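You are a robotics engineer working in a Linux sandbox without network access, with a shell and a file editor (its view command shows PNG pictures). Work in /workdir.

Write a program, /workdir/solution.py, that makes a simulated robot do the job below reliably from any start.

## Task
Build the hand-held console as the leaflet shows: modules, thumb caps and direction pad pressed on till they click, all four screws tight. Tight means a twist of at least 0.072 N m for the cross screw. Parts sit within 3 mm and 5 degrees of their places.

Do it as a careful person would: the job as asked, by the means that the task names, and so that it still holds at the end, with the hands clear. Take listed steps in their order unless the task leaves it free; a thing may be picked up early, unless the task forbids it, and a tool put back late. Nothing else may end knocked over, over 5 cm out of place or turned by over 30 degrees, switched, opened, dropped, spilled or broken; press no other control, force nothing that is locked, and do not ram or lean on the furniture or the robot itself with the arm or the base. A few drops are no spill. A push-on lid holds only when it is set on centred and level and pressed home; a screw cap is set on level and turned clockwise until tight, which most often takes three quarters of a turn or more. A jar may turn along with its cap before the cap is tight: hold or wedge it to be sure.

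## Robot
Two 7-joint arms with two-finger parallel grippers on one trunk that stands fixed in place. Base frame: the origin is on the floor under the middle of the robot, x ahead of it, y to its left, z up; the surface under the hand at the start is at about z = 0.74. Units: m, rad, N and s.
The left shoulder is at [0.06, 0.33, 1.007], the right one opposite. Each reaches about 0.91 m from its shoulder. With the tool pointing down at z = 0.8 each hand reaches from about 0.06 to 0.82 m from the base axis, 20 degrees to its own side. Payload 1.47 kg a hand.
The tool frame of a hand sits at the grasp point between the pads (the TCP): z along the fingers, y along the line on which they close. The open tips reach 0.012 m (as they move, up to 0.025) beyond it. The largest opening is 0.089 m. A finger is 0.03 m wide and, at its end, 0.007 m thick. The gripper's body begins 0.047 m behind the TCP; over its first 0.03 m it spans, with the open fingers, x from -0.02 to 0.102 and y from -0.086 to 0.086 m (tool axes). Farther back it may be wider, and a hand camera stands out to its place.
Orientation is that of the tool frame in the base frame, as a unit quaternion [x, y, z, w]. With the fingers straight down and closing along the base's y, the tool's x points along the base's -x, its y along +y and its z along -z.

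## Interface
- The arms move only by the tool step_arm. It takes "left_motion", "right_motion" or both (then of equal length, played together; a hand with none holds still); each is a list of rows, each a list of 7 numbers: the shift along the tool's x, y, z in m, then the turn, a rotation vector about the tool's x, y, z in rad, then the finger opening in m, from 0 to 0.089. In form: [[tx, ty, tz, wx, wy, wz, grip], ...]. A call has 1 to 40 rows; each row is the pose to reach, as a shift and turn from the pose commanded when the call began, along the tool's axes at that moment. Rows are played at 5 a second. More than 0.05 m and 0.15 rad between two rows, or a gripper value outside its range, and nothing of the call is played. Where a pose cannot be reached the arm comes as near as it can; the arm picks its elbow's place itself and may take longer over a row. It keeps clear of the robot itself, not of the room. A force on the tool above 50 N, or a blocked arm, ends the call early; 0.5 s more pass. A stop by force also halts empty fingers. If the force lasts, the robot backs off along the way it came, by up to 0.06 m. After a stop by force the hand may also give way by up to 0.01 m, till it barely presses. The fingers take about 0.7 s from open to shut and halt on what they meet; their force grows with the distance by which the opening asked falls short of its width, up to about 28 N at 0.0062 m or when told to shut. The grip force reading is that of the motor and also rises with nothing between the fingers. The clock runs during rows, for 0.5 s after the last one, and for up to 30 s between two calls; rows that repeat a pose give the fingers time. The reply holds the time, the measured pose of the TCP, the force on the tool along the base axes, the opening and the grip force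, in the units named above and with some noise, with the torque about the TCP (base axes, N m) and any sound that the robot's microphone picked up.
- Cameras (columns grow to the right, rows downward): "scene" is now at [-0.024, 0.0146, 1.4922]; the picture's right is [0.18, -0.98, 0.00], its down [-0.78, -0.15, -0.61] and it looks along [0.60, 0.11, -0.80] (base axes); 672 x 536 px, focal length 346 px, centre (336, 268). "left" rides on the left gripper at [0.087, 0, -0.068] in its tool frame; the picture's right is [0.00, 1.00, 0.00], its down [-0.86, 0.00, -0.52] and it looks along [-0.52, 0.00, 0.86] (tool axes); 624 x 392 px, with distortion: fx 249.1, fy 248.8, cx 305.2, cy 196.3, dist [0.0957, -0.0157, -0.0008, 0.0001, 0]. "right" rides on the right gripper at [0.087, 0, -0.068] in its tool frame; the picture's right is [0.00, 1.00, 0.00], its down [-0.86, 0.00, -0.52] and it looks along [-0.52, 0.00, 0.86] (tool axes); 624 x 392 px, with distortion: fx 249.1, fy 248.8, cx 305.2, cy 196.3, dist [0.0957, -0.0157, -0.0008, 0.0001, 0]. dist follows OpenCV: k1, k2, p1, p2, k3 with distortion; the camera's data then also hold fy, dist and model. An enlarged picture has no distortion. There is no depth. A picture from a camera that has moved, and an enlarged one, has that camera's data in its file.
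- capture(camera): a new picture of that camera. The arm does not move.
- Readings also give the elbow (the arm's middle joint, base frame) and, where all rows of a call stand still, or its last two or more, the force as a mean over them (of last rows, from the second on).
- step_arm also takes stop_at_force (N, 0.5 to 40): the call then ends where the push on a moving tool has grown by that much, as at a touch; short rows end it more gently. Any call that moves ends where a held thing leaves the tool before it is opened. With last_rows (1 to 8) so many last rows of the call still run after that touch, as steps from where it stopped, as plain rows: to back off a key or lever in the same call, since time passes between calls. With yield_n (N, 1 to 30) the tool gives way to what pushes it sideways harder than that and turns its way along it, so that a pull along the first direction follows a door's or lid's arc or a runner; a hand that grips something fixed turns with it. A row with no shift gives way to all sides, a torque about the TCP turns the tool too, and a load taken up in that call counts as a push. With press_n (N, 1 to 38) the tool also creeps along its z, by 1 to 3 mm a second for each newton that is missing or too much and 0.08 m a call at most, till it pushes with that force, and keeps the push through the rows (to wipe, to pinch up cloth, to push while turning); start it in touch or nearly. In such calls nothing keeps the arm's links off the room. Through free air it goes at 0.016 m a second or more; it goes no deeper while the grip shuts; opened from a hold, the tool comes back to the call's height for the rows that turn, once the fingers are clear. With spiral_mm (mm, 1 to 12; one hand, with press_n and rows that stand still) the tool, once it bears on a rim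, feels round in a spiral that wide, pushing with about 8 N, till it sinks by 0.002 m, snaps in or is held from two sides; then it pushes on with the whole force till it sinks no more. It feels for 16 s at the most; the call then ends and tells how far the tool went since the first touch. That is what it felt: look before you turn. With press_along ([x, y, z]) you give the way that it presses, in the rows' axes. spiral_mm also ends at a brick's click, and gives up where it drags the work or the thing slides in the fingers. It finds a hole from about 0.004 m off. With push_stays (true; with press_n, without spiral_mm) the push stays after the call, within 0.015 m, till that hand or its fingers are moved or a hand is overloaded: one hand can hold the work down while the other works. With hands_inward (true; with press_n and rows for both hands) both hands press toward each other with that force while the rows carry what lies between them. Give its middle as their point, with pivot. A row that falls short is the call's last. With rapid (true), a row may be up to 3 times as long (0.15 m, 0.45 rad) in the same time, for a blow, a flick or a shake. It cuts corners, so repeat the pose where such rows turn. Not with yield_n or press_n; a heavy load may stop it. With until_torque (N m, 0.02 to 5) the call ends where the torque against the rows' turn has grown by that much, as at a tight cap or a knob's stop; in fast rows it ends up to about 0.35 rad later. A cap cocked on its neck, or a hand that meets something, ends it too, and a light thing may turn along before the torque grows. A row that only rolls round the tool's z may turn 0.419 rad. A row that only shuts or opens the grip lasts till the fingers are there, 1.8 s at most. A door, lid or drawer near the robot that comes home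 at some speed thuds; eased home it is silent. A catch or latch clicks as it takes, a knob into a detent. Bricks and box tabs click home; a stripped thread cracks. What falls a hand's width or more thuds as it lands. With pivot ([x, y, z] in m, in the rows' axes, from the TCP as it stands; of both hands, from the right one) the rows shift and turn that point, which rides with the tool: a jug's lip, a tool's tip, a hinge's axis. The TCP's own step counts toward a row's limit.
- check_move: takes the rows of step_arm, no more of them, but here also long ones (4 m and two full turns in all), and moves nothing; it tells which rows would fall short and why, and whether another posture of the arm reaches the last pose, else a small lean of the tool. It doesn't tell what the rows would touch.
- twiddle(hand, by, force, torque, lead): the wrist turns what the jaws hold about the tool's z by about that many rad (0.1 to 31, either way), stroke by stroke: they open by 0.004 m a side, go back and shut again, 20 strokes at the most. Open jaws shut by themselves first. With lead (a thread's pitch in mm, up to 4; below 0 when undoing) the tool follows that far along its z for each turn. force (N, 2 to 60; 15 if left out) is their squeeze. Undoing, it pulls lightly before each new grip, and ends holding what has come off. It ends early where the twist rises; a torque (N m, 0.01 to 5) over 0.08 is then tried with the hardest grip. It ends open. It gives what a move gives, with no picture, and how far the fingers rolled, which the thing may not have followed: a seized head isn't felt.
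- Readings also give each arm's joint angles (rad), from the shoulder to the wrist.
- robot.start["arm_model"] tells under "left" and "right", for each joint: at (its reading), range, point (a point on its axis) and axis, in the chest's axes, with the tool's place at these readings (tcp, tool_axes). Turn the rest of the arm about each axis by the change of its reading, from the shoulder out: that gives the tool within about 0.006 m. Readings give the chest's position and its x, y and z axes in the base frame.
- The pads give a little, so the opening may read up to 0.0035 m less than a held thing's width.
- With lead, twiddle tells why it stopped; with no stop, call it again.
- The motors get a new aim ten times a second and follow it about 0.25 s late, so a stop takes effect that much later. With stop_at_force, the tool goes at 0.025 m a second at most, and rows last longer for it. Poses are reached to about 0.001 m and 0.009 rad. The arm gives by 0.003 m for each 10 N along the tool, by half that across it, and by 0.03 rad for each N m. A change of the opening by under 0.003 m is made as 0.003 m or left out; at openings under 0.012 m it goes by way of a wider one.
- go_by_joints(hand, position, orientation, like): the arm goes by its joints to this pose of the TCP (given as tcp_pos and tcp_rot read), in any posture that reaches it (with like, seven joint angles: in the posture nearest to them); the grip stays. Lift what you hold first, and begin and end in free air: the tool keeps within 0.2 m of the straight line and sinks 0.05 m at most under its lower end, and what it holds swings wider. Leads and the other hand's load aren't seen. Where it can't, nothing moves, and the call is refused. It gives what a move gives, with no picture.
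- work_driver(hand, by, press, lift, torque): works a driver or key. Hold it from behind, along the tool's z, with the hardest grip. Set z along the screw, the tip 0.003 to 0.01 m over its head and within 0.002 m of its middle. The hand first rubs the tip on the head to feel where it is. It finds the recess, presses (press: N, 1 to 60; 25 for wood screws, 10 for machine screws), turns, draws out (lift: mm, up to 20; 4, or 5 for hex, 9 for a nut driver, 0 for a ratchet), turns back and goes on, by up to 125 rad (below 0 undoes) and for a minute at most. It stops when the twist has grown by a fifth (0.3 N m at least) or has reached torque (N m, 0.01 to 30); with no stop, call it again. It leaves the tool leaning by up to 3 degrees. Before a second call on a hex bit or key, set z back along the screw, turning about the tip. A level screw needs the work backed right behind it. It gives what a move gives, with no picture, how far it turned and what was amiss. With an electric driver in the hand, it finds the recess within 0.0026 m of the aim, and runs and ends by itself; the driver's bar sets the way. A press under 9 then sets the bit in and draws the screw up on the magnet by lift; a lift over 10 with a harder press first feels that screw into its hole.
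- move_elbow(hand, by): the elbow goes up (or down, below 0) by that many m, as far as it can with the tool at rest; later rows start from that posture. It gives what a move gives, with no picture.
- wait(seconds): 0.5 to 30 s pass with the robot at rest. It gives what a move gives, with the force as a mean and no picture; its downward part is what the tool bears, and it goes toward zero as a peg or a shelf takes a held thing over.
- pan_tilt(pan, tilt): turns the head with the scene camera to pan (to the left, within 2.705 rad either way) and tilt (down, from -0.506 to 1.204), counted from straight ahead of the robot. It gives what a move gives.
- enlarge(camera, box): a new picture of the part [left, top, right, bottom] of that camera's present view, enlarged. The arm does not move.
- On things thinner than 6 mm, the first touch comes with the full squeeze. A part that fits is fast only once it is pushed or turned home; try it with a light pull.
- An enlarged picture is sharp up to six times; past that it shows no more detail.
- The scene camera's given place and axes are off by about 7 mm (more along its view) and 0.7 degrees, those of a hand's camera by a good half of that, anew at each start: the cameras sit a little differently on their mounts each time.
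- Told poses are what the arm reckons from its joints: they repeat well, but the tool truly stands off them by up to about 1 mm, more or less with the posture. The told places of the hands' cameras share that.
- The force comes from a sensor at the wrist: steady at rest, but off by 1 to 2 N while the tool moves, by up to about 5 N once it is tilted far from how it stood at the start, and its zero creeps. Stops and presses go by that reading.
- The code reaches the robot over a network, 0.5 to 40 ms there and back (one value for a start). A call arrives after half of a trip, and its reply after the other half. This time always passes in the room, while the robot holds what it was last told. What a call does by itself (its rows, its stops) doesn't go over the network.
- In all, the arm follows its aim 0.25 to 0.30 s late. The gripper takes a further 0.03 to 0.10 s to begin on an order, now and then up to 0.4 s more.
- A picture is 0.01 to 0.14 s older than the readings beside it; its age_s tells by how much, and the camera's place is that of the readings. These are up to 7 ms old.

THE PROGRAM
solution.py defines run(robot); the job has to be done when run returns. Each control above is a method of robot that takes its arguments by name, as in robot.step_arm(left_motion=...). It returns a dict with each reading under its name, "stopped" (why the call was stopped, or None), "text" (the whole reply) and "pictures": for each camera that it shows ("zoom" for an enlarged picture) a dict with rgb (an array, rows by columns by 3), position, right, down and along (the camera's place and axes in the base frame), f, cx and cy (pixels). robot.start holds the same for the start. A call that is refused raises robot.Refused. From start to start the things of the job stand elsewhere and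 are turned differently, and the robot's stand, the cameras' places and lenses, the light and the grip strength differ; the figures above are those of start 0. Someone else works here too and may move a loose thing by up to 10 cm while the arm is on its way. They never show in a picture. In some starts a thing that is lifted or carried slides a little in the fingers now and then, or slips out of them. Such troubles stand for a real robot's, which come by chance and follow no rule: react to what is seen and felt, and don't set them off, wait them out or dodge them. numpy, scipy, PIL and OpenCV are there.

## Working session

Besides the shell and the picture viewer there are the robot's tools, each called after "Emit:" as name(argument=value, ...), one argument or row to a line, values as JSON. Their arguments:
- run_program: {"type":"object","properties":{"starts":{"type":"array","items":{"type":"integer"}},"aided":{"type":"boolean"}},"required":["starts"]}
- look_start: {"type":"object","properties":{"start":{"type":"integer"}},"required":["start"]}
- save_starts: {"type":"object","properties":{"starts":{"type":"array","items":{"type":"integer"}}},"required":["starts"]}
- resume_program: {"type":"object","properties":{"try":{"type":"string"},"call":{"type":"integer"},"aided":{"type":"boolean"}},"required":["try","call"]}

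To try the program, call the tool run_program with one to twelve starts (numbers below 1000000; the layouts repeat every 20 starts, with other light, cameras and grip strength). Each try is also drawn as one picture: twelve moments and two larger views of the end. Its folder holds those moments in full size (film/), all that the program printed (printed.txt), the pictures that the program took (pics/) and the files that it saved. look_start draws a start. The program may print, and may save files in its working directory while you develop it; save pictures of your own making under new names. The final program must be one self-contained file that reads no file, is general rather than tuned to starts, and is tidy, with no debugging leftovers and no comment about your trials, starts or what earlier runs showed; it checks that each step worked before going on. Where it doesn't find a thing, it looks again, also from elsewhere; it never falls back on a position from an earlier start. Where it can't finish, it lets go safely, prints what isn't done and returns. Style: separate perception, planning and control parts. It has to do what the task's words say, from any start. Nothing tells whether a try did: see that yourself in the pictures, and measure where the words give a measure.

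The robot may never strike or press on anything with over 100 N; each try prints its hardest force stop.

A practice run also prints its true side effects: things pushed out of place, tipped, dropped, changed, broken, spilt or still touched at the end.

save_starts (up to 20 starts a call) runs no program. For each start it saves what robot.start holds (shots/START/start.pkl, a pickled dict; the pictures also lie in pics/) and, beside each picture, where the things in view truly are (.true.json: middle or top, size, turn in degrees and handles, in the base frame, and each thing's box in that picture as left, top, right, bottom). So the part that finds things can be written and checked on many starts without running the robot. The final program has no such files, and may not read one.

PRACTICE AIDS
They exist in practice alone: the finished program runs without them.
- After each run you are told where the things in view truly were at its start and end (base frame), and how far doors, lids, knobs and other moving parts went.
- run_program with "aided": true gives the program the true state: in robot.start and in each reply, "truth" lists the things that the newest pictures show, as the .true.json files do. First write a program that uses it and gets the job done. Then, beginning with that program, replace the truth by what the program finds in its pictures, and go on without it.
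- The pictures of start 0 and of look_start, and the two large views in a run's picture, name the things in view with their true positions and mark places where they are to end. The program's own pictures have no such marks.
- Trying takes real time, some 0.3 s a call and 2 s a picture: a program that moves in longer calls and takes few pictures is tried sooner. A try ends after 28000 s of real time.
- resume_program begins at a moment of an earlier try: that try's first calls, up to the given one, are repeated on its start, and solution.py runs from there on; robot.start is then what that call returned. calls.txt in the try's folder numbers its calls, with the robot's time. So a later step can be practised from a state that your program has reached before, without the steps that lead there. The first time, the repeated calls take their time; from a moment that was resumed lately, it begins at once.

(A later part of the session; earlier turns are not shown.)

```bash
cd /workdir && cat src/f_control.py
```

```text
# ======================================================================== control

STROKE, MOST_STROKES = 1.5 * np.pi, 12
RUNNING_FORCE, DRIVING_FORCE = 3.5, 7
SNUG_TORQUE, PROOF_TORQUE = 0.06, 0.12


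class Setback(Exception):
    """Something did not go as planned; the step may be tried again."""


class Slip(Setback):
    """A part has left the fingers at about this pose."""

    def __init__(self, shape, pose):
        super().__init__(f"the {shape.name} slipped out of the fingers")
        self.shape, self.pose = shape, pose


class Undone(Exception):
    """A part that had been fitted is no longer in its seat."""

    def __init__(self, step):
        super().__init__(f"the {step.shape.name} is no longer in its place")
        self.step = step


class Camera:
    """Takes enlarged pictures of the place that matters."""

    def __init__(self, robot, name, picture):
        self.robot, self.name = robot, name
        self.focal = float(picture["f"])
        self.centre = np.array([picture["cx"], picture["cy"]])
        self.size = np.array(picture["rgb"].shape[1::-1], float)

    def boxes(self, pose, points, pixel, most):
        """At most so many boxes that cover the points, as near to the wanted pixel size as that allows."""
        local = apply(inverse(pose), points)
        local = local[local[:, 2] > 0.03]
        if not len(local):
            return []
        spots = local[:, :2] / local[:, 2:] * self.focal + self.centre
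        low, high = (np.clip(corner, 0, self.size) for corner in (spots.min(axis=0), spots.max(axis=0)))
        zoom = np.clip(np.median(local[:, 2]) / (self.focal * pixel), 1, 6)
        while True:
            side = self.size / zoom
            counts = np.maximum(np.ceil((high - low - 0.05 * side) / (0.95 * side)), 1).astype(int)
            if counts.prod() <= most or zoom == 1:
                break
            zoom = max(1, zoom * 0.95)
        starts = [np.clip(np.linspace(a, b - s, n) if n > 1 else [(a + b - s) / 2], 0, limit - s)
                  for a, b, s, n, limit in zip(low, high, side, counts, self.size)]
        return [[float(v) for v in (x, y, x + side[0], y + side[1])] for y in starts[1] for x in starts[0]]

    def pictures(self, pose, points, pixel, most):
        return [self.robot.enlarge(camera=self.name, box=box)["pictures"]["zoom"]
                for box in self.boxes(pose, points, pixel, most)]


class Hand:
    """One arm with its gripper and camera. Its pose is reckoned in the same frame as its pictures."""

    def __init__(self, robot, side, room):
        start = robot.start
        self.robot, self.side, self.room = robot, side, room
        self.arm = Kinematics(start["arm_model"][side], frame(np.array(start["chest axes"]).T, start["chest position"]))
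        self.camera = Camera(robot, side, start["pictures"][side])
        self.mount, self.calibrated = np.eye(4), False
        self.bias = np.eye(4)
        self.bench = BENCH
        self.parked = False
        self.load = None
        self.snaps = 0
        self.note(start)
        self.opening = self.width
        self.centre, self.moves = self.reading, 1

    def note(self, reply):
        def reading(name):
            return reply[f"{self.side}_{name}"]
        self.reading = frame(Rotation.from_quat(reading("tcp_rot")).as_matrix(), reading("tcp_pos"))
        self.joints = np.array(reading("joint angles"))
        self.force, self.moment = np.array(reading("force")), np.array(reading("moment"))
        self.width = float(reading("grip_width"))
        self.stopped, self.text = reply.get("stopped"), reply.get("text", "")
        self.snaps += any("snap" in line for line in self.text.splitlines() if line.startswith("heard"))

    def follow(self, expected):
        """Keeps track of where the arm aims. Each move ends a little beside that, by chance, so readings are averaged."""
        miss = untwist(inverse(expected) @ self.reading)
        astray = self.stopped or np.linalg.norm(miss[:3]) > 1.5 * MM or np.linalg.norm(miss[3:]) > 0.02
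        self.moves = 1 if astray else min(self.moves + 1, 5)
        self.centre = expected @ twist(miss / self.moves)

    def unbiased(self, told):
        return frame(self.bias[:3, :3] @ told[:3, :3], told[:3, 3] + self.bias[:3, 3])

    @property
    def pose(self):
        return self.unbiased(self.reading)

    @property
    def aim(self):
        return self.unbiased(self.centre)

    def photograph(self, points, pixel=0.15 * MM, most=1):
        pictures = self.camera.pictures(self.pose @ CAMERA @ self.mount, points, pixel, most)
        views = [View(picture, self.mount) for picture in pictures]
        if not views:
            raise Setback("the place is out of the camera's sight")
        tool = views[0].told @ inverse(CAMERA)
        self.bias = frame(tool[:3, :3] @ self.reading[:3, :3].T, tool[:3, 3] - self.reading[:3, 3])
        for view in views:
            view.covers = [(gripper_solids(self.width), tool)]
        return views

    def outline(self):
        """Points on the gripper and on what it holds, in the tool frame."""
        points = np.r_[BODY, finger_points(max(self.opening, self.width))]
        return points if self.load is None else np.r_[points, apply(self.load.hold, corners_of(self.load.shape))]

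    def lowest_point(self):
        """The height of the finger tips, once the hand has come to rest."""
        self.rest()
        return apply(self.pose, finger_points(self.width))[:, 2].min()

    def check_load(self):
        if self.load is not None and (self.width < self.load.width - 3.5 * MM or "left the" in (self.stopped or "")):
            load, self.load = self.load, None
            raise Slip(load.shape, self.pose @ load.hold)

    def play(self, steps, openings=None, **options):
        """Plays rows, each a shift and turn from the present aim."""
        openings = openings or [self.opening] * len(steps)
        rows = [[*map(float, step), float(opening)] for step, opening in zip(steps, openings)]
        self.parked = False
        self.note(self.robot.step_arm(**{f"{self.side}_motion": rows}, **options))
        if set(options) - {"stop_at_force"}:
            self.centre, self.moves = self.reading, 1
        elif np.any(steps):
            self.follow(self.centre @ twist(steps[-1]))
        self.check_load()

    def rest(self):
        """Stands still for a moment, which gives a steady force reading."""
        self.play([np.zeros(6)] * 2)
        return self.force

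    def glide(self, target, pace=0.02, **options):
        """Goes straight to the target, by at most `pace` in a row. Tells whether it came there unstopped."""
        while True:
            way = untwist(inverse(self.aim) @ target)
            count = int(max(1, np.ceil(np.linalg.norm(way[:3]) / pace), np.ceil(np.linalg.norm(way[3:]) / 0.12)))
            self.play([way * (k + 1) / count for k in range(min(count, 40))], **options)
            if self.stopped or count <= 40:
                return not self.stopped

    def lift(self, height, pace=3 * MM, **options):
        return self.glide(shift(z=height) @ self.aim, pace, **options)

    def back_off(self, distance, pace):
        self.glide(self.aim @ shift(z=-distance), pace)

    def settle(self, target, points=((0, 0, 0.025),), tolerance=0.2 * MM):
        """Corrects the aim until the given points of the tool are over their places.

        The arm does not answer to very small changes, so each correction is made as a little hop.
        """
        for _ in range(4):
            miss = apply(target, points) - apply(self.aim, points)
            if self.moves > 2 and np.linalg.norm(miss * [1, 1, 0.5], axis=1).max() < tolerance:
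                break
            over = shift(z=2.6 * MM) @ target
            if np.linalg.norm(untwist(inverse(self.aim) @ over)[3:]) > 0.1:
                self.glide(over)
            self.play([untwist(inverse(self.aim) @ pose) for pose in (over, target)], stop_at_force=6)
            if self.stopped:
                raise Setback("the hand met something")

    def set_fingers(self, opening):
        self.opening = float(np.clip(opening, 0, WIDE_OPEN))
        self.play([np.zeros(6)] * 2)

    def close_on(self, width):
        """Closes by small steps, so that a light part is not flicked away, and then squeezes."""
        steps = np.arange(self.opening - 3.1 * MM, max(width, 12 * MM), -3.1 * MM)
        self.opening = max(0.0, width - 8 * MM)
        self.play([np.zeros(6)] * (len(steps) + 2), [*steps, self.opening, self.opening])

    def raised(self, pose):
        """The pose, lifted until the fingers and their load pass over everything on the bench."""
        return shift(z=max(0.0, ABOVE_ALL - apply(pose, self.outline())[:, 2].min())) @ pose

    def rise(self):
        above = self.raised(self.aim)
        if above[2, 3] - self.pose[2, 3] > 0.004:
            self.glide(above, 0.015)

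    def course(self, goal):
        """Postures that lead to the goal clear of the leaflet and of the things on the bench."""
        points, courses = self.outline(), []
        for back, up in ((0, 0), (0, 0.03), (0.05, 0), (0, 0.07), (0.1, 0), (0.06, 0.07), (0.16, 0.03), (0.12, 0.12)):
            stations = [shift(-back * (pose[0, 3] > 0.5), 0, up) @ pose
                        for pose in (self.pose, goal) if up or (back and pose[0, 3] > 0.5)]
            postures = [self.joints]
            for station in stations + [goal]:
                joints = self.arm.solve(station)
                postures += [] if joints is None else self.arm.route(postures[-1], joints)
            if joints is None:
                raise Setback("the arm does not reach there")
            swept = [apply(self.arm.forward(a + (b - a) * s)[0], points)
                     for a, b in zip(postures, postures[1:]) for s in np.linspace(0, 1, 9)]
            gaps, heights = [self.room.gap(at) for at in swept], [at[:, 2].min() for at in swept]
            lack = max(min(0.02, gaps[0] - 0.002, gaps[-1] - 0.002) - min(gaps),
                       min(ABOVE_ALL, heights[0], heights[-1]) - 0.009 - min(heights))
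            courses.append((lack, postures[1:]))
            if lack < 0:
                break
        return min(courses, key=lambda entry: entry[0])[1]

    def swing(self, goal):
        """Goes by the joints to a pose in free air."""
        postures = self.course(goal)
        self.parked = False
        for joints in postures:
            pose = goal if joints is postures[-1] else self.arm.forward(joints)[0]
            told = frame(self.bias[:3, :3].T @ pose[:3, :3], pose[:3, 3] - self.bias[:3, 3])
            try:
                self.note(self.robot.go_by_joints(hand=self.side, position=told[:3, 3].tolist(), like=joints.tolist(),
                                                  orientation=Rotation.from_matrix(told[:3, :3]).as_quat().tolist()))
                self.moves = 1
                self.follow(told)
            except self.robot.Refused:
                self.glide(pose, 0.03, stop_at_force=10)
                if np.linalg.norm(self.pose[:3, 3] - pose[:3, 3]) > 0.005:
                    self.arm.barred.append(goal)
                    raise Setback("the arm finds no way there") from None
            self.check_load()
            if self.stopped:
                raise Setback(f"the arm was stopped ({self.stopped})")

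    def travel(self, target):
        """Rises, crosses over to the target and comes down to it."""
        self.rise()
        above = self.raised(target)
        way = untwist(inverse(self.pose) @ above)
        if np.linalg.norm(way[:3]) < 0.13 and np.linalg.norm(way[3:]) < 0.4:
            self.glide(above, 0.03)
        else:
            self.swing(above)
        if above[2, 3] - target[2, 3] > 1 * MM and not self.glide(target, 0.01, stop_at_force=5):
            raise Setback("the hand met something on its way down")

    def park(self):
        """Takes the arm out of the other's way and out of the head camera's sight."""
        if not self.parked:
            side = np.sign(self.arm.shoulder[1])
            place = (0.2, side * 0.68, 1.0) if self.load is None else (0.45, side * 0.6, 0.98)
            self.travel(flat(*place, side * 1.2) @ DOWN)
            self.parked = True

    def feel_down(self, distance, force=3.0, pace=0.6 * MM):
        """Goes down slowly until it touches. Tells whether it did."""
        return not self.lift(-distance, pace, stop_at_force=force)

    def feel_in(self):
        """Feels round in a small spiral until what it holds sinks in, and pushes that on."""
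        self.play([np.zeros(6)] * 7, press_n=14, spiral_mm=2.5)

    def tug(self, free):
        """Pulls lightly at what it holds, given the force that this gave in free air. Tells whether it was caught."""
        self.lift(2.2 * MM)
        pull = free[2] - min(self.force[2], self.rest()[2])
        print("tug", pull)
        if pull > 1.8:
            self.lift(-2.2 * MM, 0.6 * MM)
        return pull > 1.8

    def press(self, forces):
        """Pushes along the tool, harder each time until something snaps, and eases off. Tells whether it snapped."""
        snaps = self.snaps
        for force in forces:
            self.play([np.zeros(6)] * 7, press_n=force, yield_n=1)
            if self.snaps > snaps:
                break
        for lighter in (25, 15, 8, 3, 1):
            if lighter < force:
                self.play([np.zeros(6)] * 5, press_n=lighter, yield_n=1)
        return self.snaps > snaps

    def roll(self, tip, angle, back=0.0, **options):
        """Draws back along the tool, and turns it about the line through the tip of what it holds."""
        count = int(np.ceil(abs(angle) / (0.36 if "rapid" in options else 0.14)))
        turns = np.r_[0, 0, 0, np.linspace(0, angle, count + 1)]
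        self.play([np.r_[0, 0, -back, 0, 0, turn] for turn in turns], pivot=tip.tolist(), **options)

    def drive(self, tip, seated):
        """Turns the screw under the screwdriver's tip, stroke by stroke. Tells whether it has become tight.

        The press is light until the tip is near the height `seated`. It gives up where the screw stops sinking.
        """
        sense = np.sign(self.arm.forward(self.joints)[2][6] @ self.pose[:3, 2])
        self.roll(tip, -STROKE / 2 - sense * self.joints[6], rapid=True)
        idle, heights = self.moment, []
        for _ in range(MOST_STROKES):
            force = RUNNING_FORCE if heights and heights[-1] > 2.5 * MM else DRIVING_FORCE
            self.roll(tip, STROKE, press_n=force, until_torque=SNUG_TORQUE)
            if self.stopped:
                return "torque" in self.stopped and self.bears_twist(tip, idle)
            heights.append(apply(self.pose, tip)[2] - seated)
            stalled = len(heights) > 3 and heights[-1] > heights[-4] - 0.5 * MM
            if stalled or not -7 * MM < heights[-1] < min(heights) + 1.2 * MM:
                break
            self.roll(tip, -STROKE, back=4.5 * MM + 0.6 * MM * force, rapid=True)
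        return False

    def bears_twist(self, tip, idle):
        """Turns the pressed screwdriver on by little steps, giving way to what pushes its tip aside.

        Tells whether the screw holds against the proof torque, given the moment that the wrist read in free air.
        """
        relief, twists = np.zeros(3), [0.0]
        for _ in range(16):
            self.play([np.r_[relief, 0, 0, 0.04]] * 4, press_n=DRIVING_FORCE + 1, pivot=tip.tolist())
            twists.append(self.moment[2] - idle[2])
            if np.mean(twists[-2:]) > PROOF_TORQUE:
                print("twists", np.array(twists) * 1e3)
                return True
            relief = np.cross(UP, self.moment - idle) @ self.pose[:3, :3] * [4 * MM, 4 * MM, 0]
        return False

    def withdraw(self):
        """Draws straight back from what the fingers have let go of, and rises."""
        self.back_off(0.012, 3 * MM)
        self.rise()

    def let_go(self, opening):
        self.load = None
        self.set_fingers(opening)


class Load:
    """A part between the fingers: its pose in the tool frame, the opening that it gives, and how it was taken."""

    def __init__(self, shape, hold, width, grip=None, source=None):
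        self.shape, self.hold, self.width, self.grip, self.source = shape, hold, width, grip, source
```

```bash
cd /workdir && sed -n 1,380p src/g_job.py
```

```text
# ======================================================================== the job: looking

class Lookout:
    """Moves the cameras to where they are needed, and keeps what they have shown."""

    def __init__(self, robot, hands, room, console, planner):
        self.robot, self.hands, self.room, self.console, self.planner = robot, hands, room, console, planner
        self.head = Camera(robot, "scene", robot.start["pictures"]["scene"])
        self.survey = None
        self.taken, self.refuted, self.landmarks, self.last_seen = [], [], [], {}

    def use(self, hand):
        for other in self.hands:
            if other is not hand:
                other.park()
        return hand

    def look_over_bench(self, pan=0.1):
        for hand in self.hands:
            hand.park()
        self.robot.pan_tilt(pan=pan, tilt=0.88)
        mount = head_mount(self.landmarks)
        camera = View(self.robot.capture(camera="scene")["pictures"]["scene"], mount).camera
        area = np.array([(x, y, BENCH) for x in (0.2, 0.94) for y in (-0.5, 0.7)])
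        pictures = self.head.pictures(camera, area, 0.7 * MM, 8)
        self.survey = Survey([View(picture, mount) for picture in pictures], BENCH)
        self.taken = []
        foot = self.survey.leaflet()
        if foot is not None:
            self.room.foot, self.room.half_width = shift(-0.004 if len(self.landmarks) > 3 else -0.009) @ foot, 0.225

    def candidates(self, shape):
        survey = self.survey
        points = survey.plan.points
        allowed = (points[..., 0] < 0.9) & (points[..., 1] < 0.6) & (points[..., 1] > -0.47)
        allowed &= ~survey.covered_by(LEAFLET, shift(0.02) @ self.room.foot, 0.012)
        for hand in self.hands:
            sight = np.cross(hand.arm.shoulder - survey.plan.eye, unit(points - survey.plan.eye))
            allowed &= np.linalg.norm(sight, axis=2) > SHOULDER_RADIUS
        if self.console.pose is not None and shape is not BACK:
            allowed &= ~survey.covered_by(BACK, self.console.pose, 0)
        for place in [place for kind, place in self.taken if kind is shape]:
            allowed &= ~survey.covered_by(shape, place, 8 * MM)
        rated = [(rating * 0.4 ** sum(kind is shape and apart(pose, place) < 0.015 for kind, place in self.refuted), pose)
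                 for rating, pose in survey.candidates(shape, allowed)]
        return [pose for _, pose in sorted(rated, key=lambda entry: -entry[0])]

    def as_surveyed(self, shape, pose):
        """Where the head camera shows a part that a hand's camera has found at this pose."""
        return track(shape, flat(*pose[:2, 3], BENCH, yaw_of(pose)), self.survey.views, 0.03).pose

    def hover_over(self, point, distance):
        """Brings a hand's camera over the point. Returns the hand, or None where none gets there."""
        way = self.planner.viewpoint(point, distance, self.hands)
        if np.isinf(way.cost):
            return None
        hand = self.use(way.hand)
        hand.rise()
        if hand.load is None:
            hand.opening = WIDE_OPEN
        hand.travel(way.goal)
        if hand.load is None and hand.width < WIDE_OPEN - 0.005:
            hand.set_fingers(WIDE_OPEN)
        return hand

    def inspect(self, shape, guess, doubt, astray=False):
        """Looks closely for the part near a guessed pose. Returns None where it is not there.

        A part that has gone `astray` may lie askew, in the console or on top of something; that takes two looks.
        """
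        area = square_round(shift(z=0.025 * astray) @ guess, shape.radius + doubt)
        hand = self.hover_over(area.mean(axis=0), max(0.19, 1.9 * (shape.radius + doubt)))
        if hand is None:
            return None
        step, leaning = float(np.clip(shape.radius / 60, 0.35 * MM, 1.5 * MM)), leaning_of(shape, astray)
        wide = hand.photograph(area, step / 2, 2)
        rests = shape.rests if hand.calibrated else np.linspace(-0.008, 0.008, 4)
        if astray:
            rests = np.array([0, PLATE]) if shape is LYING_SCREW else np.linspace(0, PLATE, 8)
            hand.travel(self.planner.first_within_reach(
                hand, [hand.pose @ shift(*aside) for aside in ((0, 0.045), (0, -0.045), (0.04, 0))]))
            wide += hand.photograph(area, step / 2, 2)
        rated = recognise(shape, wide, guess[:2, 3] - doubt, guess[:2, 3] + doubt, hand.bench + rests, step, leaning)
        poses = [result.pose for rating, result in rated if rating > 0.3 and not self.console.holds(shape, result.pose)]
        if not poses:
            return None
        views = hand.photograph(bounds(shape, poses[0], 0.004), 0.15 * MM, 3) + (wide if astray else [])
        rating, result = best_turn(shape, poses[0], views, wide, step, leaning)
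        on_bench = not self.console.beneath(result.pose)
        if rating < (0.75 if shape is LYING_SCREW and not on_bench else 0.55):
            return None
        return Found(shape, result.pose, Clutter(wide, shape, result.pose, hand.bench) if on_bench else None)

    def find_console(self):
        """Looks for the console round its last place, first from afar and then closely. A fallen part may hide it."""
        shell = self.console.top_shell()
        before = self.console.pose_of(shell)
        guesses = search(shell, self.survey.views, before[:2, 3] - 0.13, before[:2, 3] + 0.13, before[2, 3], 2.5 * MM,
                         yaw_of(before) + np.arange(-1.5, 1.5, 0.02), 2)
        for _, guess in guesses[:1] + [(0, levelled(before))] + guesses[1:]:
            hand = self.hover_over(guess[:3, 3], 0.26)
            if hand is not None:
                views = hand.photograph(bounds(shell, guess, 0.025), 0.3 * MM, 3)
                result = track(shell, guess, views, 0.025, self.console.blockers(but=shell))
                if result.quality > 0.55:
                    self.console.correct(shell, result.pose)
                    break

    def search_console(self, shape):
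        """Looks for a part that has fallen into the console or onto it."""
        looks = (self.inspect(shape, self.console.pose @ shift(x), 0.052, astray=True) for x in (0, -0.078, 0.078))
        return next(filter(None, looks), None) if self.console.fitted else None

    def search_behind_console(self, shape):
        """Looks along the strip of bench that the console hides from the head camera."""
        if not self.console.fitted:
            return None
        centre = self.console.pose[:3, 3]
        rim = [(x, y, 0) for x in (-0.13, -0.065, 0, 0.065, 0.13) for y in (-0.08, 0.08)]
        rim += [(x, y, 0) for x in (-0.145, 0.145) for y in (-0.03, 0.03)]
        sight = unit((centre - self.survey.plan.eye) * [1, 1, 0])
        looks = (self.inspect(shape, flat(*point[:2], BENCH, 0), 0.04) for point in apply(self.console.pose, rim)
                 if self.console.beneath(frame(None, point - 0.05 * sight), 0.012))
        return next(filter(None, looks), None)

    def find_again(self, shape, place):
        """Looks for a part that has lain, or has left the fingers, about there."""
        place = flat(*place[:2, 3], BENCH, yaw_of(place))
        found = None if self.console.beneath(place) else self.inspect(shape, place, 0.03)
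        found = found or self.inspect(shape, place, 0.035, astray=True)
        return found or (self.search_console(shape) if self.console.beneath(place, 0.03) else None)

    def find_on_bench(self, shape):
        """Looks over the bench, with the head turned several ways, until a close look confirms the part."""
        for pan in (-0.15, 0.35, 0.1):
            for guess in self.candidates(shape)[:3]:
                found = self.inspect(shape, guess, 0.045 if shape is BACK else 0.028)
                if found is not None:
                    view = self.survey.views[0]
                    if shape.radius > 0.012:
                        self.landmarks.append((view.told, apply(inverse(view.camera), guess[:3, 3]), found.pose[:3, 3]))
                    return found
                self.refuted.append((shape, guess))
            self.look_over_bench(pan)
        return None

    def find(self, shape):
        """Finds a loose part, wherever it is."""
        place = self.last_seen.pop(shape, None)
        found = None if place is None else self.find_again(shape, place)
        if found is None:
            if place is not None or (shape is LYING_SCREW and any(kind is not shape for kind, _ in self.taken)):
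                self.look_over_bench()
            found = self.find_on_bench(shape) or self.search_behind_console(shape) or self.search_console(shape)
        if found is None:
            raise Setback(f"no {shape.name} is to be seen")
        return found

    def calibrate(self, hand, pose):
        """Finds how the hand's camera sits, by looking at the back shell from many sides. Returns the shell's pose."""
        self.use(hand).set_fingers(WIDE_OPEN)
        poses = self.planner.calibration_poses(hand, pose)
        if len(poses) < 3:
            raise Setback("the back shell cannot be seen from enough sides")
        sightings = []
        for tool in poses:
            try:
                hand.travel(tool)
            except Setback:
                continue
            views = hand.photograph(bounds(BACK, pose, 0.008), 0.2 * MM, 3)
            doubt = 0.014 if len(sightings) < 3 else 0.005
            result = track(BACK, pose, views, doubt, rises=np.arange(0.001 - doubt, doubt, 0.004))
            result = fit(BACK, result.pose, views, [0.005] * 3 + [0.02] * 3, np.array([1.5, 1, 0.6, 0.4]) * MM)
            if result.quality > 0.7:
                sightings.append((views[0].told, hand.mount, result))
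                hand.mount, pose, misses = camera_mount(sightings)
        if len(sightings) < min(5, len(poses)) or np.median(misses) > 1.2 * MM:
            hand.mount = np.eye(4)
            raise Setback("the looks at the back shell do not agree")
        hand.bench, hand.calibrated = pose[2, 3], True
        return pose

    def sight_loose(self, hand, shape, pose):
        """Measures a part that lies within a few millimetres of the pose. Returns its pose and the pictures."""
        views = hand.photograph(bounds(shape, pose, 0.008), most=2)
        blockers = self.console.blockers()
        if tilt_of(pose) > 0.06:
            result = settle_fit(shape, pose, views, 0.003, 0.06, blockers)
        else:
            result = track(shape, levelled(pose), views, 0.006, blockers)
        if result.quality < 0.5:
            raise Setback(f"the {shape.name} is no longer where it was")
        return result.pose, views

    def sight_again(self, hand, shape, pose, earlier):
        """Sharpens a part's pose by a second look from another place."""
        views = hand.photograph(bounds(shape, pose, 0.003), most=2)
        blockers = self.console.blockers()
        pose = settle_fit(shape, pose, earlier + views, 1 * MM, 0.02, blockers).pose
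        if settle_fit(shape, pose, views, 0.6 * MM, blockers=blockers).quality < 0.4:
            raise Setback(f"the {shape.name} is no longer where it was")
        return pose

    def sight_load(self, hand, sure=True):
        """Measures how the part sits between the fingers. Unless it has to be `sure`, a poor look is let pass."""
        load = hand.load
        views = hand.photograph(bounds(load.shape, hand.pose @ load.hold, 0.005), most=3)
        result = held_fit(load.shape, load.hold, hand.pose, views)
        if result.quality >= 0.45:
            load.hold = inverse(hand.pose) @ result.pose
        elif sure:
            raise Setback(f"the {load.shape.name} does not sit in the fingers as it should")

    def sight_offered(self, hand, giver, driver, from_behind):
        """Measures where the screwdriver is that the other hand holds out at about this pose."""
        views = hand.photograph(bounds(LYING_DRIVER, driver @ inverse(LYING_DRIVER.own), 0.005), most=3)
        for view in views:
            view.covers.append((gripper_solids(giver.width), giver.pose))
        if from_behind:
            result = blade_fit(driver, views, 6 * MM, swinging=False)
        else:
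            result = fit(DRIVER, driver, views, [0.003] * 3 + [0.005, 0.005, 1e-4], np.geomspace(5 * MM, 0.6 * MM, 6))
        if result.quality < 0.45:
            raise Setback("the screwdriver is not where the other hand holds it out")
        return result.pose

    def photograph_seat(self, hand, step):
        seat = self.console.pose @ step.seat
        reach = max(0.05, step.shape.radius + 0.015)
        points = bounds(step.guide, self.console.pose_of(step.guide), 0.003)
        views = hand.photograph(seat[:3, 3] + np.clip(points - seat[:3, 3], -reach, reach), most=3)
        if hand.load is not None:
            for view in views:
                view.covers.append((hand.load.shape.solids, hand.pose @ hand.load.hold))
        return views

    def sight_console(self, guide, views, doubt):
        """Corrects the console's pose by one of its parts."""
        before, blockers = self.console.pose_of(guide), self.console.blockers(but=guide)
        if doubt > 1.5 * MM:
            result = track(guide, levelled(before), views, doubt, blockers)
        else:
            result = settle_fit(guide, before, views, doubt, 0.004, blockers)
        if result.quality < 0.45:
            raise Setback("the console is no longer where it was")
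        self.console.correct(guide, result.pose)

    def sight_seated(self, hand, step):
        """Looks from two places whether the part is in its seat. Returns its pose, or else None."""
        console, body = self.console, step.shape.body
        tool, views = hand.pose, []
        hand.opening = WIDE_OPEN
        for backs in ((0,), (0.07, 0.04, 0.02, -0.03)):
            hand.travel(self.planner.first_within_reach(hand, [shift(z=0.015) @ tool @ shift(-back) for back in backs]))
            views += hand.photograph(bounds(body, console.pose @ step.seat, 0.03), most=2)
        if body is not FRONT:
            blockers = console.blockers(but=step.guide) + [(body.solids, console.pose @ step.seat)]
            guide = track(step.guide, levelled(console.pose_of(step.guide)), views, 0.008, blockers)
            if guide.quality < 0.45:
                return None
            console.correct(step.guide, guide.pose)
        result = seated_fit(body, console.pose @ step.seat, views, console.blockers(), step.slack)
        miss = untwist(inverse(console.pose @ step.seat) @ result.pose)
        print("seated", body.name, miss * 1e3, round(result.quality, 2))
        level = miss[2] < step.slack + 1 * MM and np.linalg.norm(miss[3:5]) < (0.2 if body is SCREW else 0.04 if step.snug else 0.07)
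        return result.pose if result.quality > 0.5 and level and np.linalg.norm(miss[:2]) < 2.8 * MM else None

    def recheck_seat(self, step):
        """Looks whether a part that was last seen near its seat has ended in it. Returns the hand that looked, and the pose."""
        seat, place = self.console.pose @ step.seat, self.last_seen.get(step.shape)
        if place is None or apart(place, seat) > 0.04:
            return None, None
        hand = self.hover_over(seat[:3, 3], max(0.17, 1.7 * step.shape.radius))
        return hand, None if hand is None else self.sight_seated(hand, step)

    def sight_blade(self, hand, doubt=6 * MM):
        """Measures how the screwdriver that is held from behind sits in the hand."""
        own = hand.load.hold @ LYING_DRIVER.own
        views = hand.photograph(square_round(hand.pose @ own @ shift(z=DRIVER_TIP), 0.025), 0.1 * MM)
        result = blade_fit(hand.pose @ own, views, doubt, swinging=True)
        if result.quality < 0.5:
            raise Setback("the screwdriver does not sit in the fingers as it should")
        hand.load.hold = inverse(hand.pose) @ result.pose @ inverse(LYING_DRIVER.own)


# ======================================================================== the job: handling

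class Handler:
    """Takes things up, lays them down and passes the screwdriver from hand to hand."""

    def __init__(self, planner, lookout):
        self.planner, self.lookout = planner, lookout

    def pick(self, shape, way):
        """Takes the part, after a last look from the side of the fingers and from just above it."""
        hand, grip, lookout = way.hand, way.grip, self.lookout
        lookout.last_seen[shape] = way.start
        lookout.use(hand).rise()
        hand.opening = grip.opening
        lift = shift(z=max(0.0, shape.size[2] - grip.tips) + 0.012)
        hand.travel(self.planner.first_within_reach(
            hand, [lift @ way.start @ grip.tool @ shift(-back, 0, -0.02) for back in (0.05, 0.025, 0)]))
        if abs(hand.width - grip.opening) > 3 * MM:
            hand.set_fingers(grip.opening)
        pose, views = lookout.sight_loose(hand, shape, way.start)
        hand.travel(lift @ pose @ grip.tool)
        pose = lookout.sight_again(hand, shape, pose, views)
        grasp = pose @ grip.tool
        self.planner.failed_grasps.append(grasp)
        if grip.slant:
            lift = shift(*-lift[2, 3] / abs(grasp[2, 2]) * grasp[:3, 2])
        hand.settle(lift @ grasp, tolerance=0.4 * MM)
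        touches = not hand.glide(shift(z=1.5 * MM * grip.bearing) @ grasp, 1.5 * MM, stop_at_force=3.5)
        if hand.pose[2, 3] - grasp[2, 3] > max(1.2 * MM, 3.2 * MM - grip.tips) and touches:
            raise Setback(f"the fingers met something beside the {shape.name}")
        if shape is LYING_SCREW and (touches or hand.feel_down(4 * MM)):
            pose, touches = shift(z=hand.lowest_point() - pose[2, 3]) @ pose, True
        if grip.bearing:
            hand.feel_down(3.5 * MM, 1.5, 0.4 * MM)
            pose = shift(z=hand.lowest_point() - grip.tips - pose[2, 3]) @ pose
        elif touches:
            hand.lift(1 * MM)
        else:
            hand.settle(grasp, tolerance=0.7 * MM)
        hand.close_on(grip.width)
        least = SHANK_WIDTH if shape is LYING_SCREW and grip.slant > 0.2 else grip.width
        if not least - 3.6 * MM < hand.width < grip.width + 2.5 * MM:
            raise Setback(f"the fingers did not close on the {shape.name}")
        hold, width = inverse(hand.pose) @ pose, hand.width
        hold[1, 3] = inverse(grip.tool)[1, 3]
        if not hand.lift(0.006, 2 * MM, stop_at_force=8):
            raise Setback(f"the {shape.name} does not come away")
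        self.planner.failed_grasps.pop()
        hand.load = Load(shape, hold, width, grip, pose)
        lookout.taken.append((shape, pose))
        hand.check_load()
        hand.rise()

    def put_down(self, hand, pose):
        """Sets the held part on the bench."""
        load = hand.load
        pose = flat(*pose[:2, 3], hand.bench, yaw_of(pose))
        self.lookout.use(hand).travel(hand.raised(pose @ inverse(load.hold)))
        self.lookout.sight_load(hand, sure=False)
        hand.travel(shift(z=0.02) @ pose @ inverse(load.hold))
        hand.feel_down(0.024, pace=1 * MM)
        self.lookout.last_seen[load.shape] = hand.pose @ load.hold
        hand.let_go(load.grip.opening)
        hand.withdraw()

    def pass_over(self, giver, taker, driver, tool, width):
        """Passes the screwdriver, which the giver holds at the pose `driver`, to a hand that takes it at `tool`."""
        taker.opening = width + 0.028
        taker.travel(driver @ tool @ shift(z=-0.1))
        taker.set_fingers(taker.opening)
        try:
            for back in (0.1, 0.06):
                taker.glide(driver @ tool @ shift(z=-back), 0.01)
                driver = self.lookout.sight_offered(taker, giver, driver, from_behind=tool is FROM_BEHIND)
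            if not taker.glide(driver @ tool, 0.005, stop_at_force=4):
                raise Setback("the hand met something as it reached for the screwdriver")
            taker.set_fingers(0)
            if abs(taker.width - width) > 4 * MM:
                raise Setback("the fingers did not close on the screwdriver")
        except Setback:
            taker.let_go(width + 0.028)
            taker.back_off(0.09, 0.01)
            raise
        hold = inverse(taker.pose) @ driver @ inverse(LYING_DRIVER.own)
        load = Load(LYING_DRIVER, hold, taker.width, giver.load.grip, giver.load.source)
        giver.let_go(giver.width + 0.025)
        giver.back_off(0.08, 0.01)
        taker.load = load
        giver.park()


class Fitter:
    """Brings parts to their seats in the console."""
```

```bash
cd /workdir && sed -n 381,760p src/g_job.py
```

```text
    NUDGES = [(0, 0), (0, 0), (0.9, 0), (-0.9, 0), (0, 0.7), (0, -0.7)]

    def __init__(self, console, planner, lookout, handler):
        self.console, self.planner, self.lookout, self.handler = console, planner, lookout, handler
        self.snaps_before = {}

    def snaps(self):
        return sum(hand.snaps for hand in self.planner.hands)

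    def clicked(self, step):
        return bool(step.forces) and self.snaps() > self.snaps_before[step]

    def fetch(self, step):
        """Takes up the step's part so that it can be fitted, by way of a place on the bench if need be."""
        for last in (False, False, True):
            found = self.lookout.find(step.shape)
            way = self.planner.to_seat(step, found)
            if way.cost > 4 and not last:
                self.lookout.look_over_bench()
                relay = self.planner.to_relay(step, found, self.lookout.survey)
                if relay.cost + 1 < way.cost:
                    self.handler.pick(step.shape, relay)
                    self.handler.put_down(relay.hand, relay.goal)
                    continue
            if np.isinf(way.cost):
                self.lookout.refuted.append((step.shape, found.pose))
                raise Setback(f"no hand can bring the {step.shape.name} to its place")
            self.handler.pick(step.shape, way)
            return way

    def offer(self, hand, step, seat):
        """Brings the held part close over its seat, measuring both on the way. Returns the tool's pose at the seat."""
        def target():
            return self.console.pose @ seat @ inverse(hand.load.hold)
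        lookout = self.lookout
        asides = {FRONT: [(0, 0.1), (0, -0.1), (0, 0.06), (0, -0.06)],
                  LYING_SCREW: [(-0.025, 0, -0.09), (-0.015, 0, -0.06), (0, 0, -0.03)]
                  }.get(step.shape, [(-0.06, 0), (-0.04, 0), (-0.02, 0)])
        hand.travel(self.planner.first_within_reach(
            hand, [shift(z=step.entry + 0.03) @ target() @ shift(*aside) for aside in asides + [(0, 0)]]))
        lookout.sight_load(hand)
        views = lookout.photograph_seat(hand, step)
        lookout.sight_console(step.guide, views, 0.006)
        width, planned = hand.load.grip.width, self.console.pose @ seat @ hand.load.grip.tool
        if self.planner.cramp(target(), width) > max(1.8, self.planner.cramp(planned, width) + 1):
            raise Setback(f"the {step.shape.name} has slid in the fingers")
        hand.travel(shift(z=step.entry + (0.008 if step.shape is LYING_SCREW else 0.005)) @ target())
        lookout.sight_load(hand)
        lookout.sight_console(step.guide, views + lookout.photograph_seat(hand, step), 0.8 * MM)
        if step.shape is LYING_SCREW:
            self.gauge_screw(hand, step)
        return target()

    def gauge_screw(self, hand, step):
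        """Touches the front shell with the held screw. That tells how far from the camera it is, which pictures do not."""
        inward = -unit(self.console.pose[:3, :2] @ step.seat[:2, 3])
        hand.glide(shift(*7 * MM * inward) @ hand.aim)
        hand.rest()
        if not hand.feel_down(0.013, 1.5, 0.5 * MM):
            raise Setback("the screw does not meet the front shell")
        hand.rest()
        tip = apply(hand.load.hold @ LYING_SCREW.own, (0, 0, SCREW_TIP))
        sight = tip - CAMERA[:3, 3]
        error = apply(inverse(self.console.pose) @ hand.pose, tip)[2] - PLATE
        print("gauge", error * 1e3)
        hand.load.hold = shift(*-sight * error / (hand.pose[2, :3] @ sight)) @ hand.load.hold
        hand.lift(0.004)
        self.lookout.sight_load(hand)

    def lower(self, hand, step, target):
        """Lowers the held part until it rests, and pushes one that has to click. Tells whether it went in."""
        def short():
            return hand.pose[2, 3] - target[2, 3]
        free, is_screw = hand.rest(), step.shape is LYING_SCREW
        leading = apply(LYING_SCREW.own, [(0, 0, SCREW_TIP)]) if is_screw else corners_of(step.shape)[::2] * 0.7
        hand.settle(shift(z=step.entry + 0.0025) @ target, apply(hand.load.hold, leading))
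        for attempt in range(3):
            before = short()
            if step.snug and attempt:
                hand.feel_in()
            else:
                hand.feel_down(before + (-0.003 if step.shape is FRONT else 0.0015), *((1.5, 0.4 * MM) if is_screw else ()))
                if step.snug:
                    hand.press(step.forces[:1])
            hand.rest()
            print("short by", round(1e3 * short(), 2))
            if self.clicked(step):
                return True
            if short() < step.slack or (before - short() < 0.4 * MM and attempt >= step.snug):
                break
        if short() >= (step.entry - 1 * MM if step.snug else step.slack) and not hand.tug(free):
            return False
        return not step.forces or hand.press(step.forces) or not step.snug

    def press_home(self, hand, step, pose):
        """Presses on the part's top with the shut fingers. Tells whether that ends at the height it should."""
        yaw = yaw_of(pose) + wrap(yaw_of(hand.pose) - yaw_of(pose), np.pi) if step.snug else yaw_of(hand.pose)
        tool = flat(*apply(pose, step.crown), yaw) @ DOWN @ shift(z=-finger_reach(0))
        hand.set_fingers(0)
        hand.travel(shift(z=0.012) @ tool)
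        hand.feel_down(0.02, pace=1 * MM)
        hand.press((10, 18) if self.clicked(step) else (10, 18, 26, 34))
        miss = hand.lowest_point() - apply(self.console.pose @ step.seat, step.crown)[2]
        print("crown", miss * 1e3)
        hand.withdraw()
        return abs(miss) < 2 * MM

    def bring(self, step):
        """Fetches the part and leaves it in its seat. Returns the hand and the part's pose."""
        way = self.fetch(step)
        hand, seat = way.hand, inverse(self.console.pose) @ way.goal
        self.snaps_before[step] = self.snaps()
        across = (seat @ way.grip.tool)[:3, 1]
        nudges = [shift(*(x * np.cross(UP, across) + y * across) * MM) for x, y in self.NUDGES]
        if not any(self.lower(hand, step, self.offer(hand, step, nudge @ seat)) for nudge in nudges):
            hand.arm.barred.append(hand.pose)
            raise Setback(f"the {step.shape.name} does not go into its place")
        pose = self.lookout.last_seen[step.shape] = hand.pose @ hand.load.hold
        hand.let_go(way.grip.width + RELEASE)
        hand.withdraw()
        return hand, pose

    def install(self, step):
        """Fits the step's part. One that an earlier try has left in its seat stays there, unless it would not click."""
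        hand, pose = self.lookout.recheck_seat(step) if step in self.snaps_before else (None, None)
        fast = hand is not None and self.clicked(step)
        if pose is None:
            hand, pose = (hand, self.console.pose @ step.seat) if fast else self.bring(step)
        if step.forces and not self.clicked(step):
            self.press_home(hand, step, pose)
            if not self.clicked(step):
                del self.snaps_before[step]
                raise Setback(f"the {step.shape.name} does not click home")
        sits = self.lookout.sight_seated(hand, step) is not None
        if not sits and not (step.forces and self.press_home(hand, step, self.console.pose @ step.seat)):
            if fast:
                del self.snaps_before[step]
            raise Setback(f"the {step.shape.name} does not sit in its place")
        self.console.fitted.append((step.shape.body, step.seat))
        self.lookout.last_seen.pop(step.shape)


class Fastener:
    """Works with the screwdriver. One hand takes it by the neck, the other takes it over from behind and drives."""

    def __init__(self, hands, console, planner, lookout, handler):
        self.hands, self.console, self.planner, self.lookout, self.handler = hands, console, planner, lookout, handler
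        self.home = self.beside = self.driving = None
        self.begun = set()

    def holder(self):
        return next((hand for hand in self.hands if hand.load is not None and hand.load.shape is LYING_DRIVER), None)

    def pick_up(self, hands, home):
        """Takes the screwdriver from the bench with one of the hands, so that it can be laid at its `home`."""
        found = self.lookout.find(LYING_DRIVER)
        self.home = found.pose if self.home is None else self.home
        way = self.planner.choose(found, [(0, self.home if home else found.pose)], LOOSE_GRIPS[LYING_DRIVER],
                                  self.planner.bench_cost, hands)
        if np.isinf(way.cost):
            raise Setback("no hand reaches the screwdriver")
        self.handler.pick(LYING_DRIVER, way)
        way.hand.set_fingers(0)

    def take_from_behind(self):
        """Returns the hand that drives, with the screwdriver in it."""
        if self.holder() is None:
            self.driving = self.planner.driving_hand()
            self.pick_up([hand for hand in self.hands if hand is not self.driving], home=False)
        giver = self.holder()
        if giver is not self.driving:
            self.lookout.use(giver)
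            self.lookout.sight_load(giver)
            self.beside = inverse(spun(giver.load.hold @ LYING_DRIVER.own, UP))
            giver.travel(self.planner.meeting(giver, self.driving, self.beside) @ self.beside)
            self.lookout.sight_load(giver)
            driver = spun(giver.pose @ giver.load.hold @ LYING_DRIVER.own, giver.pose[:3, 2])
            self.handler.pass_over(giver, self.driving, driver, FROM_BEHIND, HANDLE_WIDTH)
        return self.lookout.use(self.driving)

    def hover(self, hand, step, x, y, height):
        """Brings the tip over a point of the console, measuring both on the way."""
        def target(rise):
            point = apply(self.console.pose, (x, y, height + rise))
            way = self.planner.upright(hand, point, tip_of(hand.load))
            if np.isinf(way.cost):
                raise Setback("the screwdriver does not reach the screw")
            return way.goal
        for rise, doubt, play in ((0.014, 0.008, 6 * MM), (0.002, 0.003, 0)):
            hand.travel(target(rise))
            self.lookout.sight_console(FRONT, self.lookout.photograph_seat(hand, step), doubt)
            self.lookout.sight_blade(hand, play)
        hand.settle(target(0), [tip_of(hand.load)], 0.5 * MM)

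    def feel_plate(self, hand, step):
        """Touches the front shell beside the screw. Returns the height of the tip at the touch."""
        self.hover(hand, step, step.seat[0, 3] * 0.87, step.seat[1, 3], PLATE + 0.009)
        hand.rest()
        if not hand.feel_down(0.02, 2):
            raise Setback("the screwdriver's tip does not meet the front shell")
        touch = apply(hand.pose, tip_of(hand.load))
        error = apply(inverse(self.console.pose), touch)[2] - PLATE
        hand.load.hold = shift(z=error) @ hand.load.hold
        hand.lift(0.017)
        return touch[2] - error

    def tighten(self, step):
        """Drives a screw until it bears the proof torque. The tip in a seated screw is level with the shell's face."""
        def height():
            return apply(hand.pose, tip_of(hand.load))[2] - plate
        hand = self.take_from_behind()
        plate = self.feel_plate(hand, step)
        self.hover(hand, step, *step.seat[:2, 3], PLATE + 0.014)
        hand.rest()
        on_head = hand.feel_down(height() + 1.5 * MM, 2)
        print("head at", round(height() * 1e3, 1))
        beside = height() < 2.5 * MM and step not in self.begun
        hand.lift(0.006)
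        if not on_head:
            raise Undone(step)
        if beside:
            raise Setback("the screwdriver's tip misses the screw")
        self.begun.add(step)
        tight = hand.drive(tip_of(hand.load), plate)
        seated = height() < 2.6 * MM
        print("driven", tight, round(height() * 1e3, 1), tip_of(hand.load) * 1e3)
        hand.roll(tip_of(hand.load), -0.1, back=3 * MM)
        hand.lift(0.025)
        if not (tight and seated):
            raise Setback("the screw is not driven home")

    def put_back(self):
        if self.holder() is None:
            self.pick_up(self.hands, home=True)
        elif self.holder() is self.driving and self.beside is not None:
            giver, taker = self.driving, next(hand for hand in self.hands if hand is not self.driving)
            self.lookout.use(giver).travel(self.planner.meeting(taker, giver, self.beside) @ FROM_BEHIND)
            self.lookout.sight_blade(giver)
            driver = spun(giver.pose @ giver.load.hold @ LYING_DRIVER.own, giver.pose[:3, 0])
            self.handler.pass_over(giver, taker, driver, self.beside, giver.load.grip.width + 1 * MM)
            own = taker.load.hold @ LYING_DRIVER.own
            wanted = inverse(taker.load.grip.tool) @ LYING_DRIVER.own
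            taker.load.hold = spun(own, wanted[:3, 0]) @ inverse(LYING_DRIVER.own)
        self.beside = None
        self.handler.put_down(self.holder(), self.home)
        found = self.lookout.find(LYING_DRIVER)
        if apart(found.pose, self.home) > 0.025 or abs(wrap(yaw_of(found.pose) - yaw_of(self.home))) > 0.3:
            raise Setback("the screwdriver does not lie in its place")


# ======================================================================== the job: the order of work

class Workshop:
    """Builds the console step by step, and takes stock and tries again after a setback."""

    TRIES = 5

    def __init__(self, robot):
        self.robot = robot
        room = Room()
        self.hands = [Hand(robot, side, room) for side in ("left", "right")]
        self.console = Console()
        self.planner = Planner(self.hands, room, self.console)
        self.lookout = Lookout(robot, self.hands, room, self.console, self.planner)
        self.handler = Handler(self.planner, self.lookout)
        self.fitter = Fitter(self.console, self.planner, self.lookout, self.handler)
        self.fastener = Fastener(self.hands, self.console, self.planner, self.lookout, self.handler)

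    def set_up(self):
        """Learns how the cameras sit, and lays the back shell where both hands can work on it."""
        lookout, (left, right) = self.lookout, self.hands
        self.console.pose, self.console.fitted = None, []
        if lookout.survey is None:
            lookout.look_over_bench()
        found = lookout.find(BACK)
        if not left.calibrated:
            found.pose = lookout.calibrate(left, found.pose)
        seen_at = lookout.as_surveyed(BACK, found.pose)
        spot = work_spot(lookout.survey, seen_at, [hand.arm.shoulder for hand in self.hands])
        if not np.allclose(spot, levelled(seen_at)):
            spot = flat(*(spot[:3, 3] + found.pose[:3, 3] - seen_at[:3, 3]),
                        yaw_of(found.pose) + wrap(yaw_of(spot) - yaw_of(seen_at)))
            way = self.planner.choose(found, [(0, spot)], LOOSE_GRIPS[BACK], self.planner.bench_cost, [left])
            if np.isfinite(way.cost):
                self.handler.pick(BACK, way)
                self.handler.put_down(left, spot)
                found = lookout.find(BACK)
        self.console.pose = lookout.calibrate(right, found.pose)
        self.console.fitted = [(BACK, np.eye(4))]
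        lookout.look_over_bench()

    def fitting(self, steps):
        return [(f"fit the {step.shape.name}", self.fitter.install, [step]) for step in steps]

    def driver_back(self):
        return "put the screwdriver back", self.fastener.put_back, []

    def tasks(self):
        """What is to be done, in the leaflet's order: each a name, an action and its arguments."""
        return ([("lay out the back shell", self.set_up, [])] + self.fitting(INNER_STEPS + SCREW_STEPS)
                + [("tighten a screw", self.fastener.tighten, [step]) for step in SCREW_STEPS]
                + [self.driver_back()] + self.fitting(OUTER_STEPS))

    def clear_hands(self):
        """Opens fingers that hold nothing to be kept, and lifts both hands."""
        for hand in self.hands:
            if not hand.parked:
                if hand.load is None:
                    hand.set_fingers(max(hand.opening, hand.width + 8 * MM))
                    hand.withdraw()
                hand.rise()

    def take_stock(self):
        """Looks at the bench and the console afresh, and lays a held part aside."""
        self.clear_hands()
        self.lookout.look_over_bench()
        if self.console.pose is not None:
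            self.lookout.find_console()
        for hand in self.hands:
            if hand.load is not None and hand.load.shape is not LYING_DRIVER:
                self.handler.put_down(hand, self.planner.aside(hand, self.lookout.survey))

    def persist(self, action, arguments):
        """Tells whether the action succeeded within a few tries."""
        for hand in self.hands:
            hand.arm.barred.clear()
        for attempt in range(self.TRIES):
            try:
                if attempt:
                    self.take_stock()
                action(*arguments)
                return True
            except (Setback, self.robot.Refused) as trouble:
                print(f"setback: {trouble}")
                if isinstance(trouble, Slip):
                    self.lookout.last_seen[trouble.shape] = trouble.pose
        return False

    def work_through(self, tasks):
        """Does the tasks in turn, fitting anew a part that has left its seat. Returns those that are not done."""
        for _ in range(self.TRIES):
            try:
                while tasks and self.persist(*tasks[0][1:]):
                    tasks = tasks[1:]
                break
            except Undone as undone:
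                print(f"setback: {undone}")
                self.console.remove(undone.step)
                self.lookout.last_seen[undone.step.shape] = self.console.pose @ undone.step.seat
                tasks = [self.driver_back()] + self.fitting([undone.step]) + tasks
        return tasks

    def stand_down(self):
        """Lays down whatever is still held and takes the hands clear."""
        if self.fastener.holder() is not None:
            self.persist(self.fastener.put_back, [])
        if any(hand.load is not None for hand in self.hands):
            self.persist(self.take_stock, [])
        self.persist(self.clear_hands, [])
        for hand in self.hands:
            self.persist(hand.park, [])


def run(robot):
    shop = Workshop(robot)
    left_over = shop.work_through(shop.tasks())
    shop.stand_down()
    print("Not done: " + "; ".join(name for name, _, _ in left_over) if left_over else "The console is built.")
```

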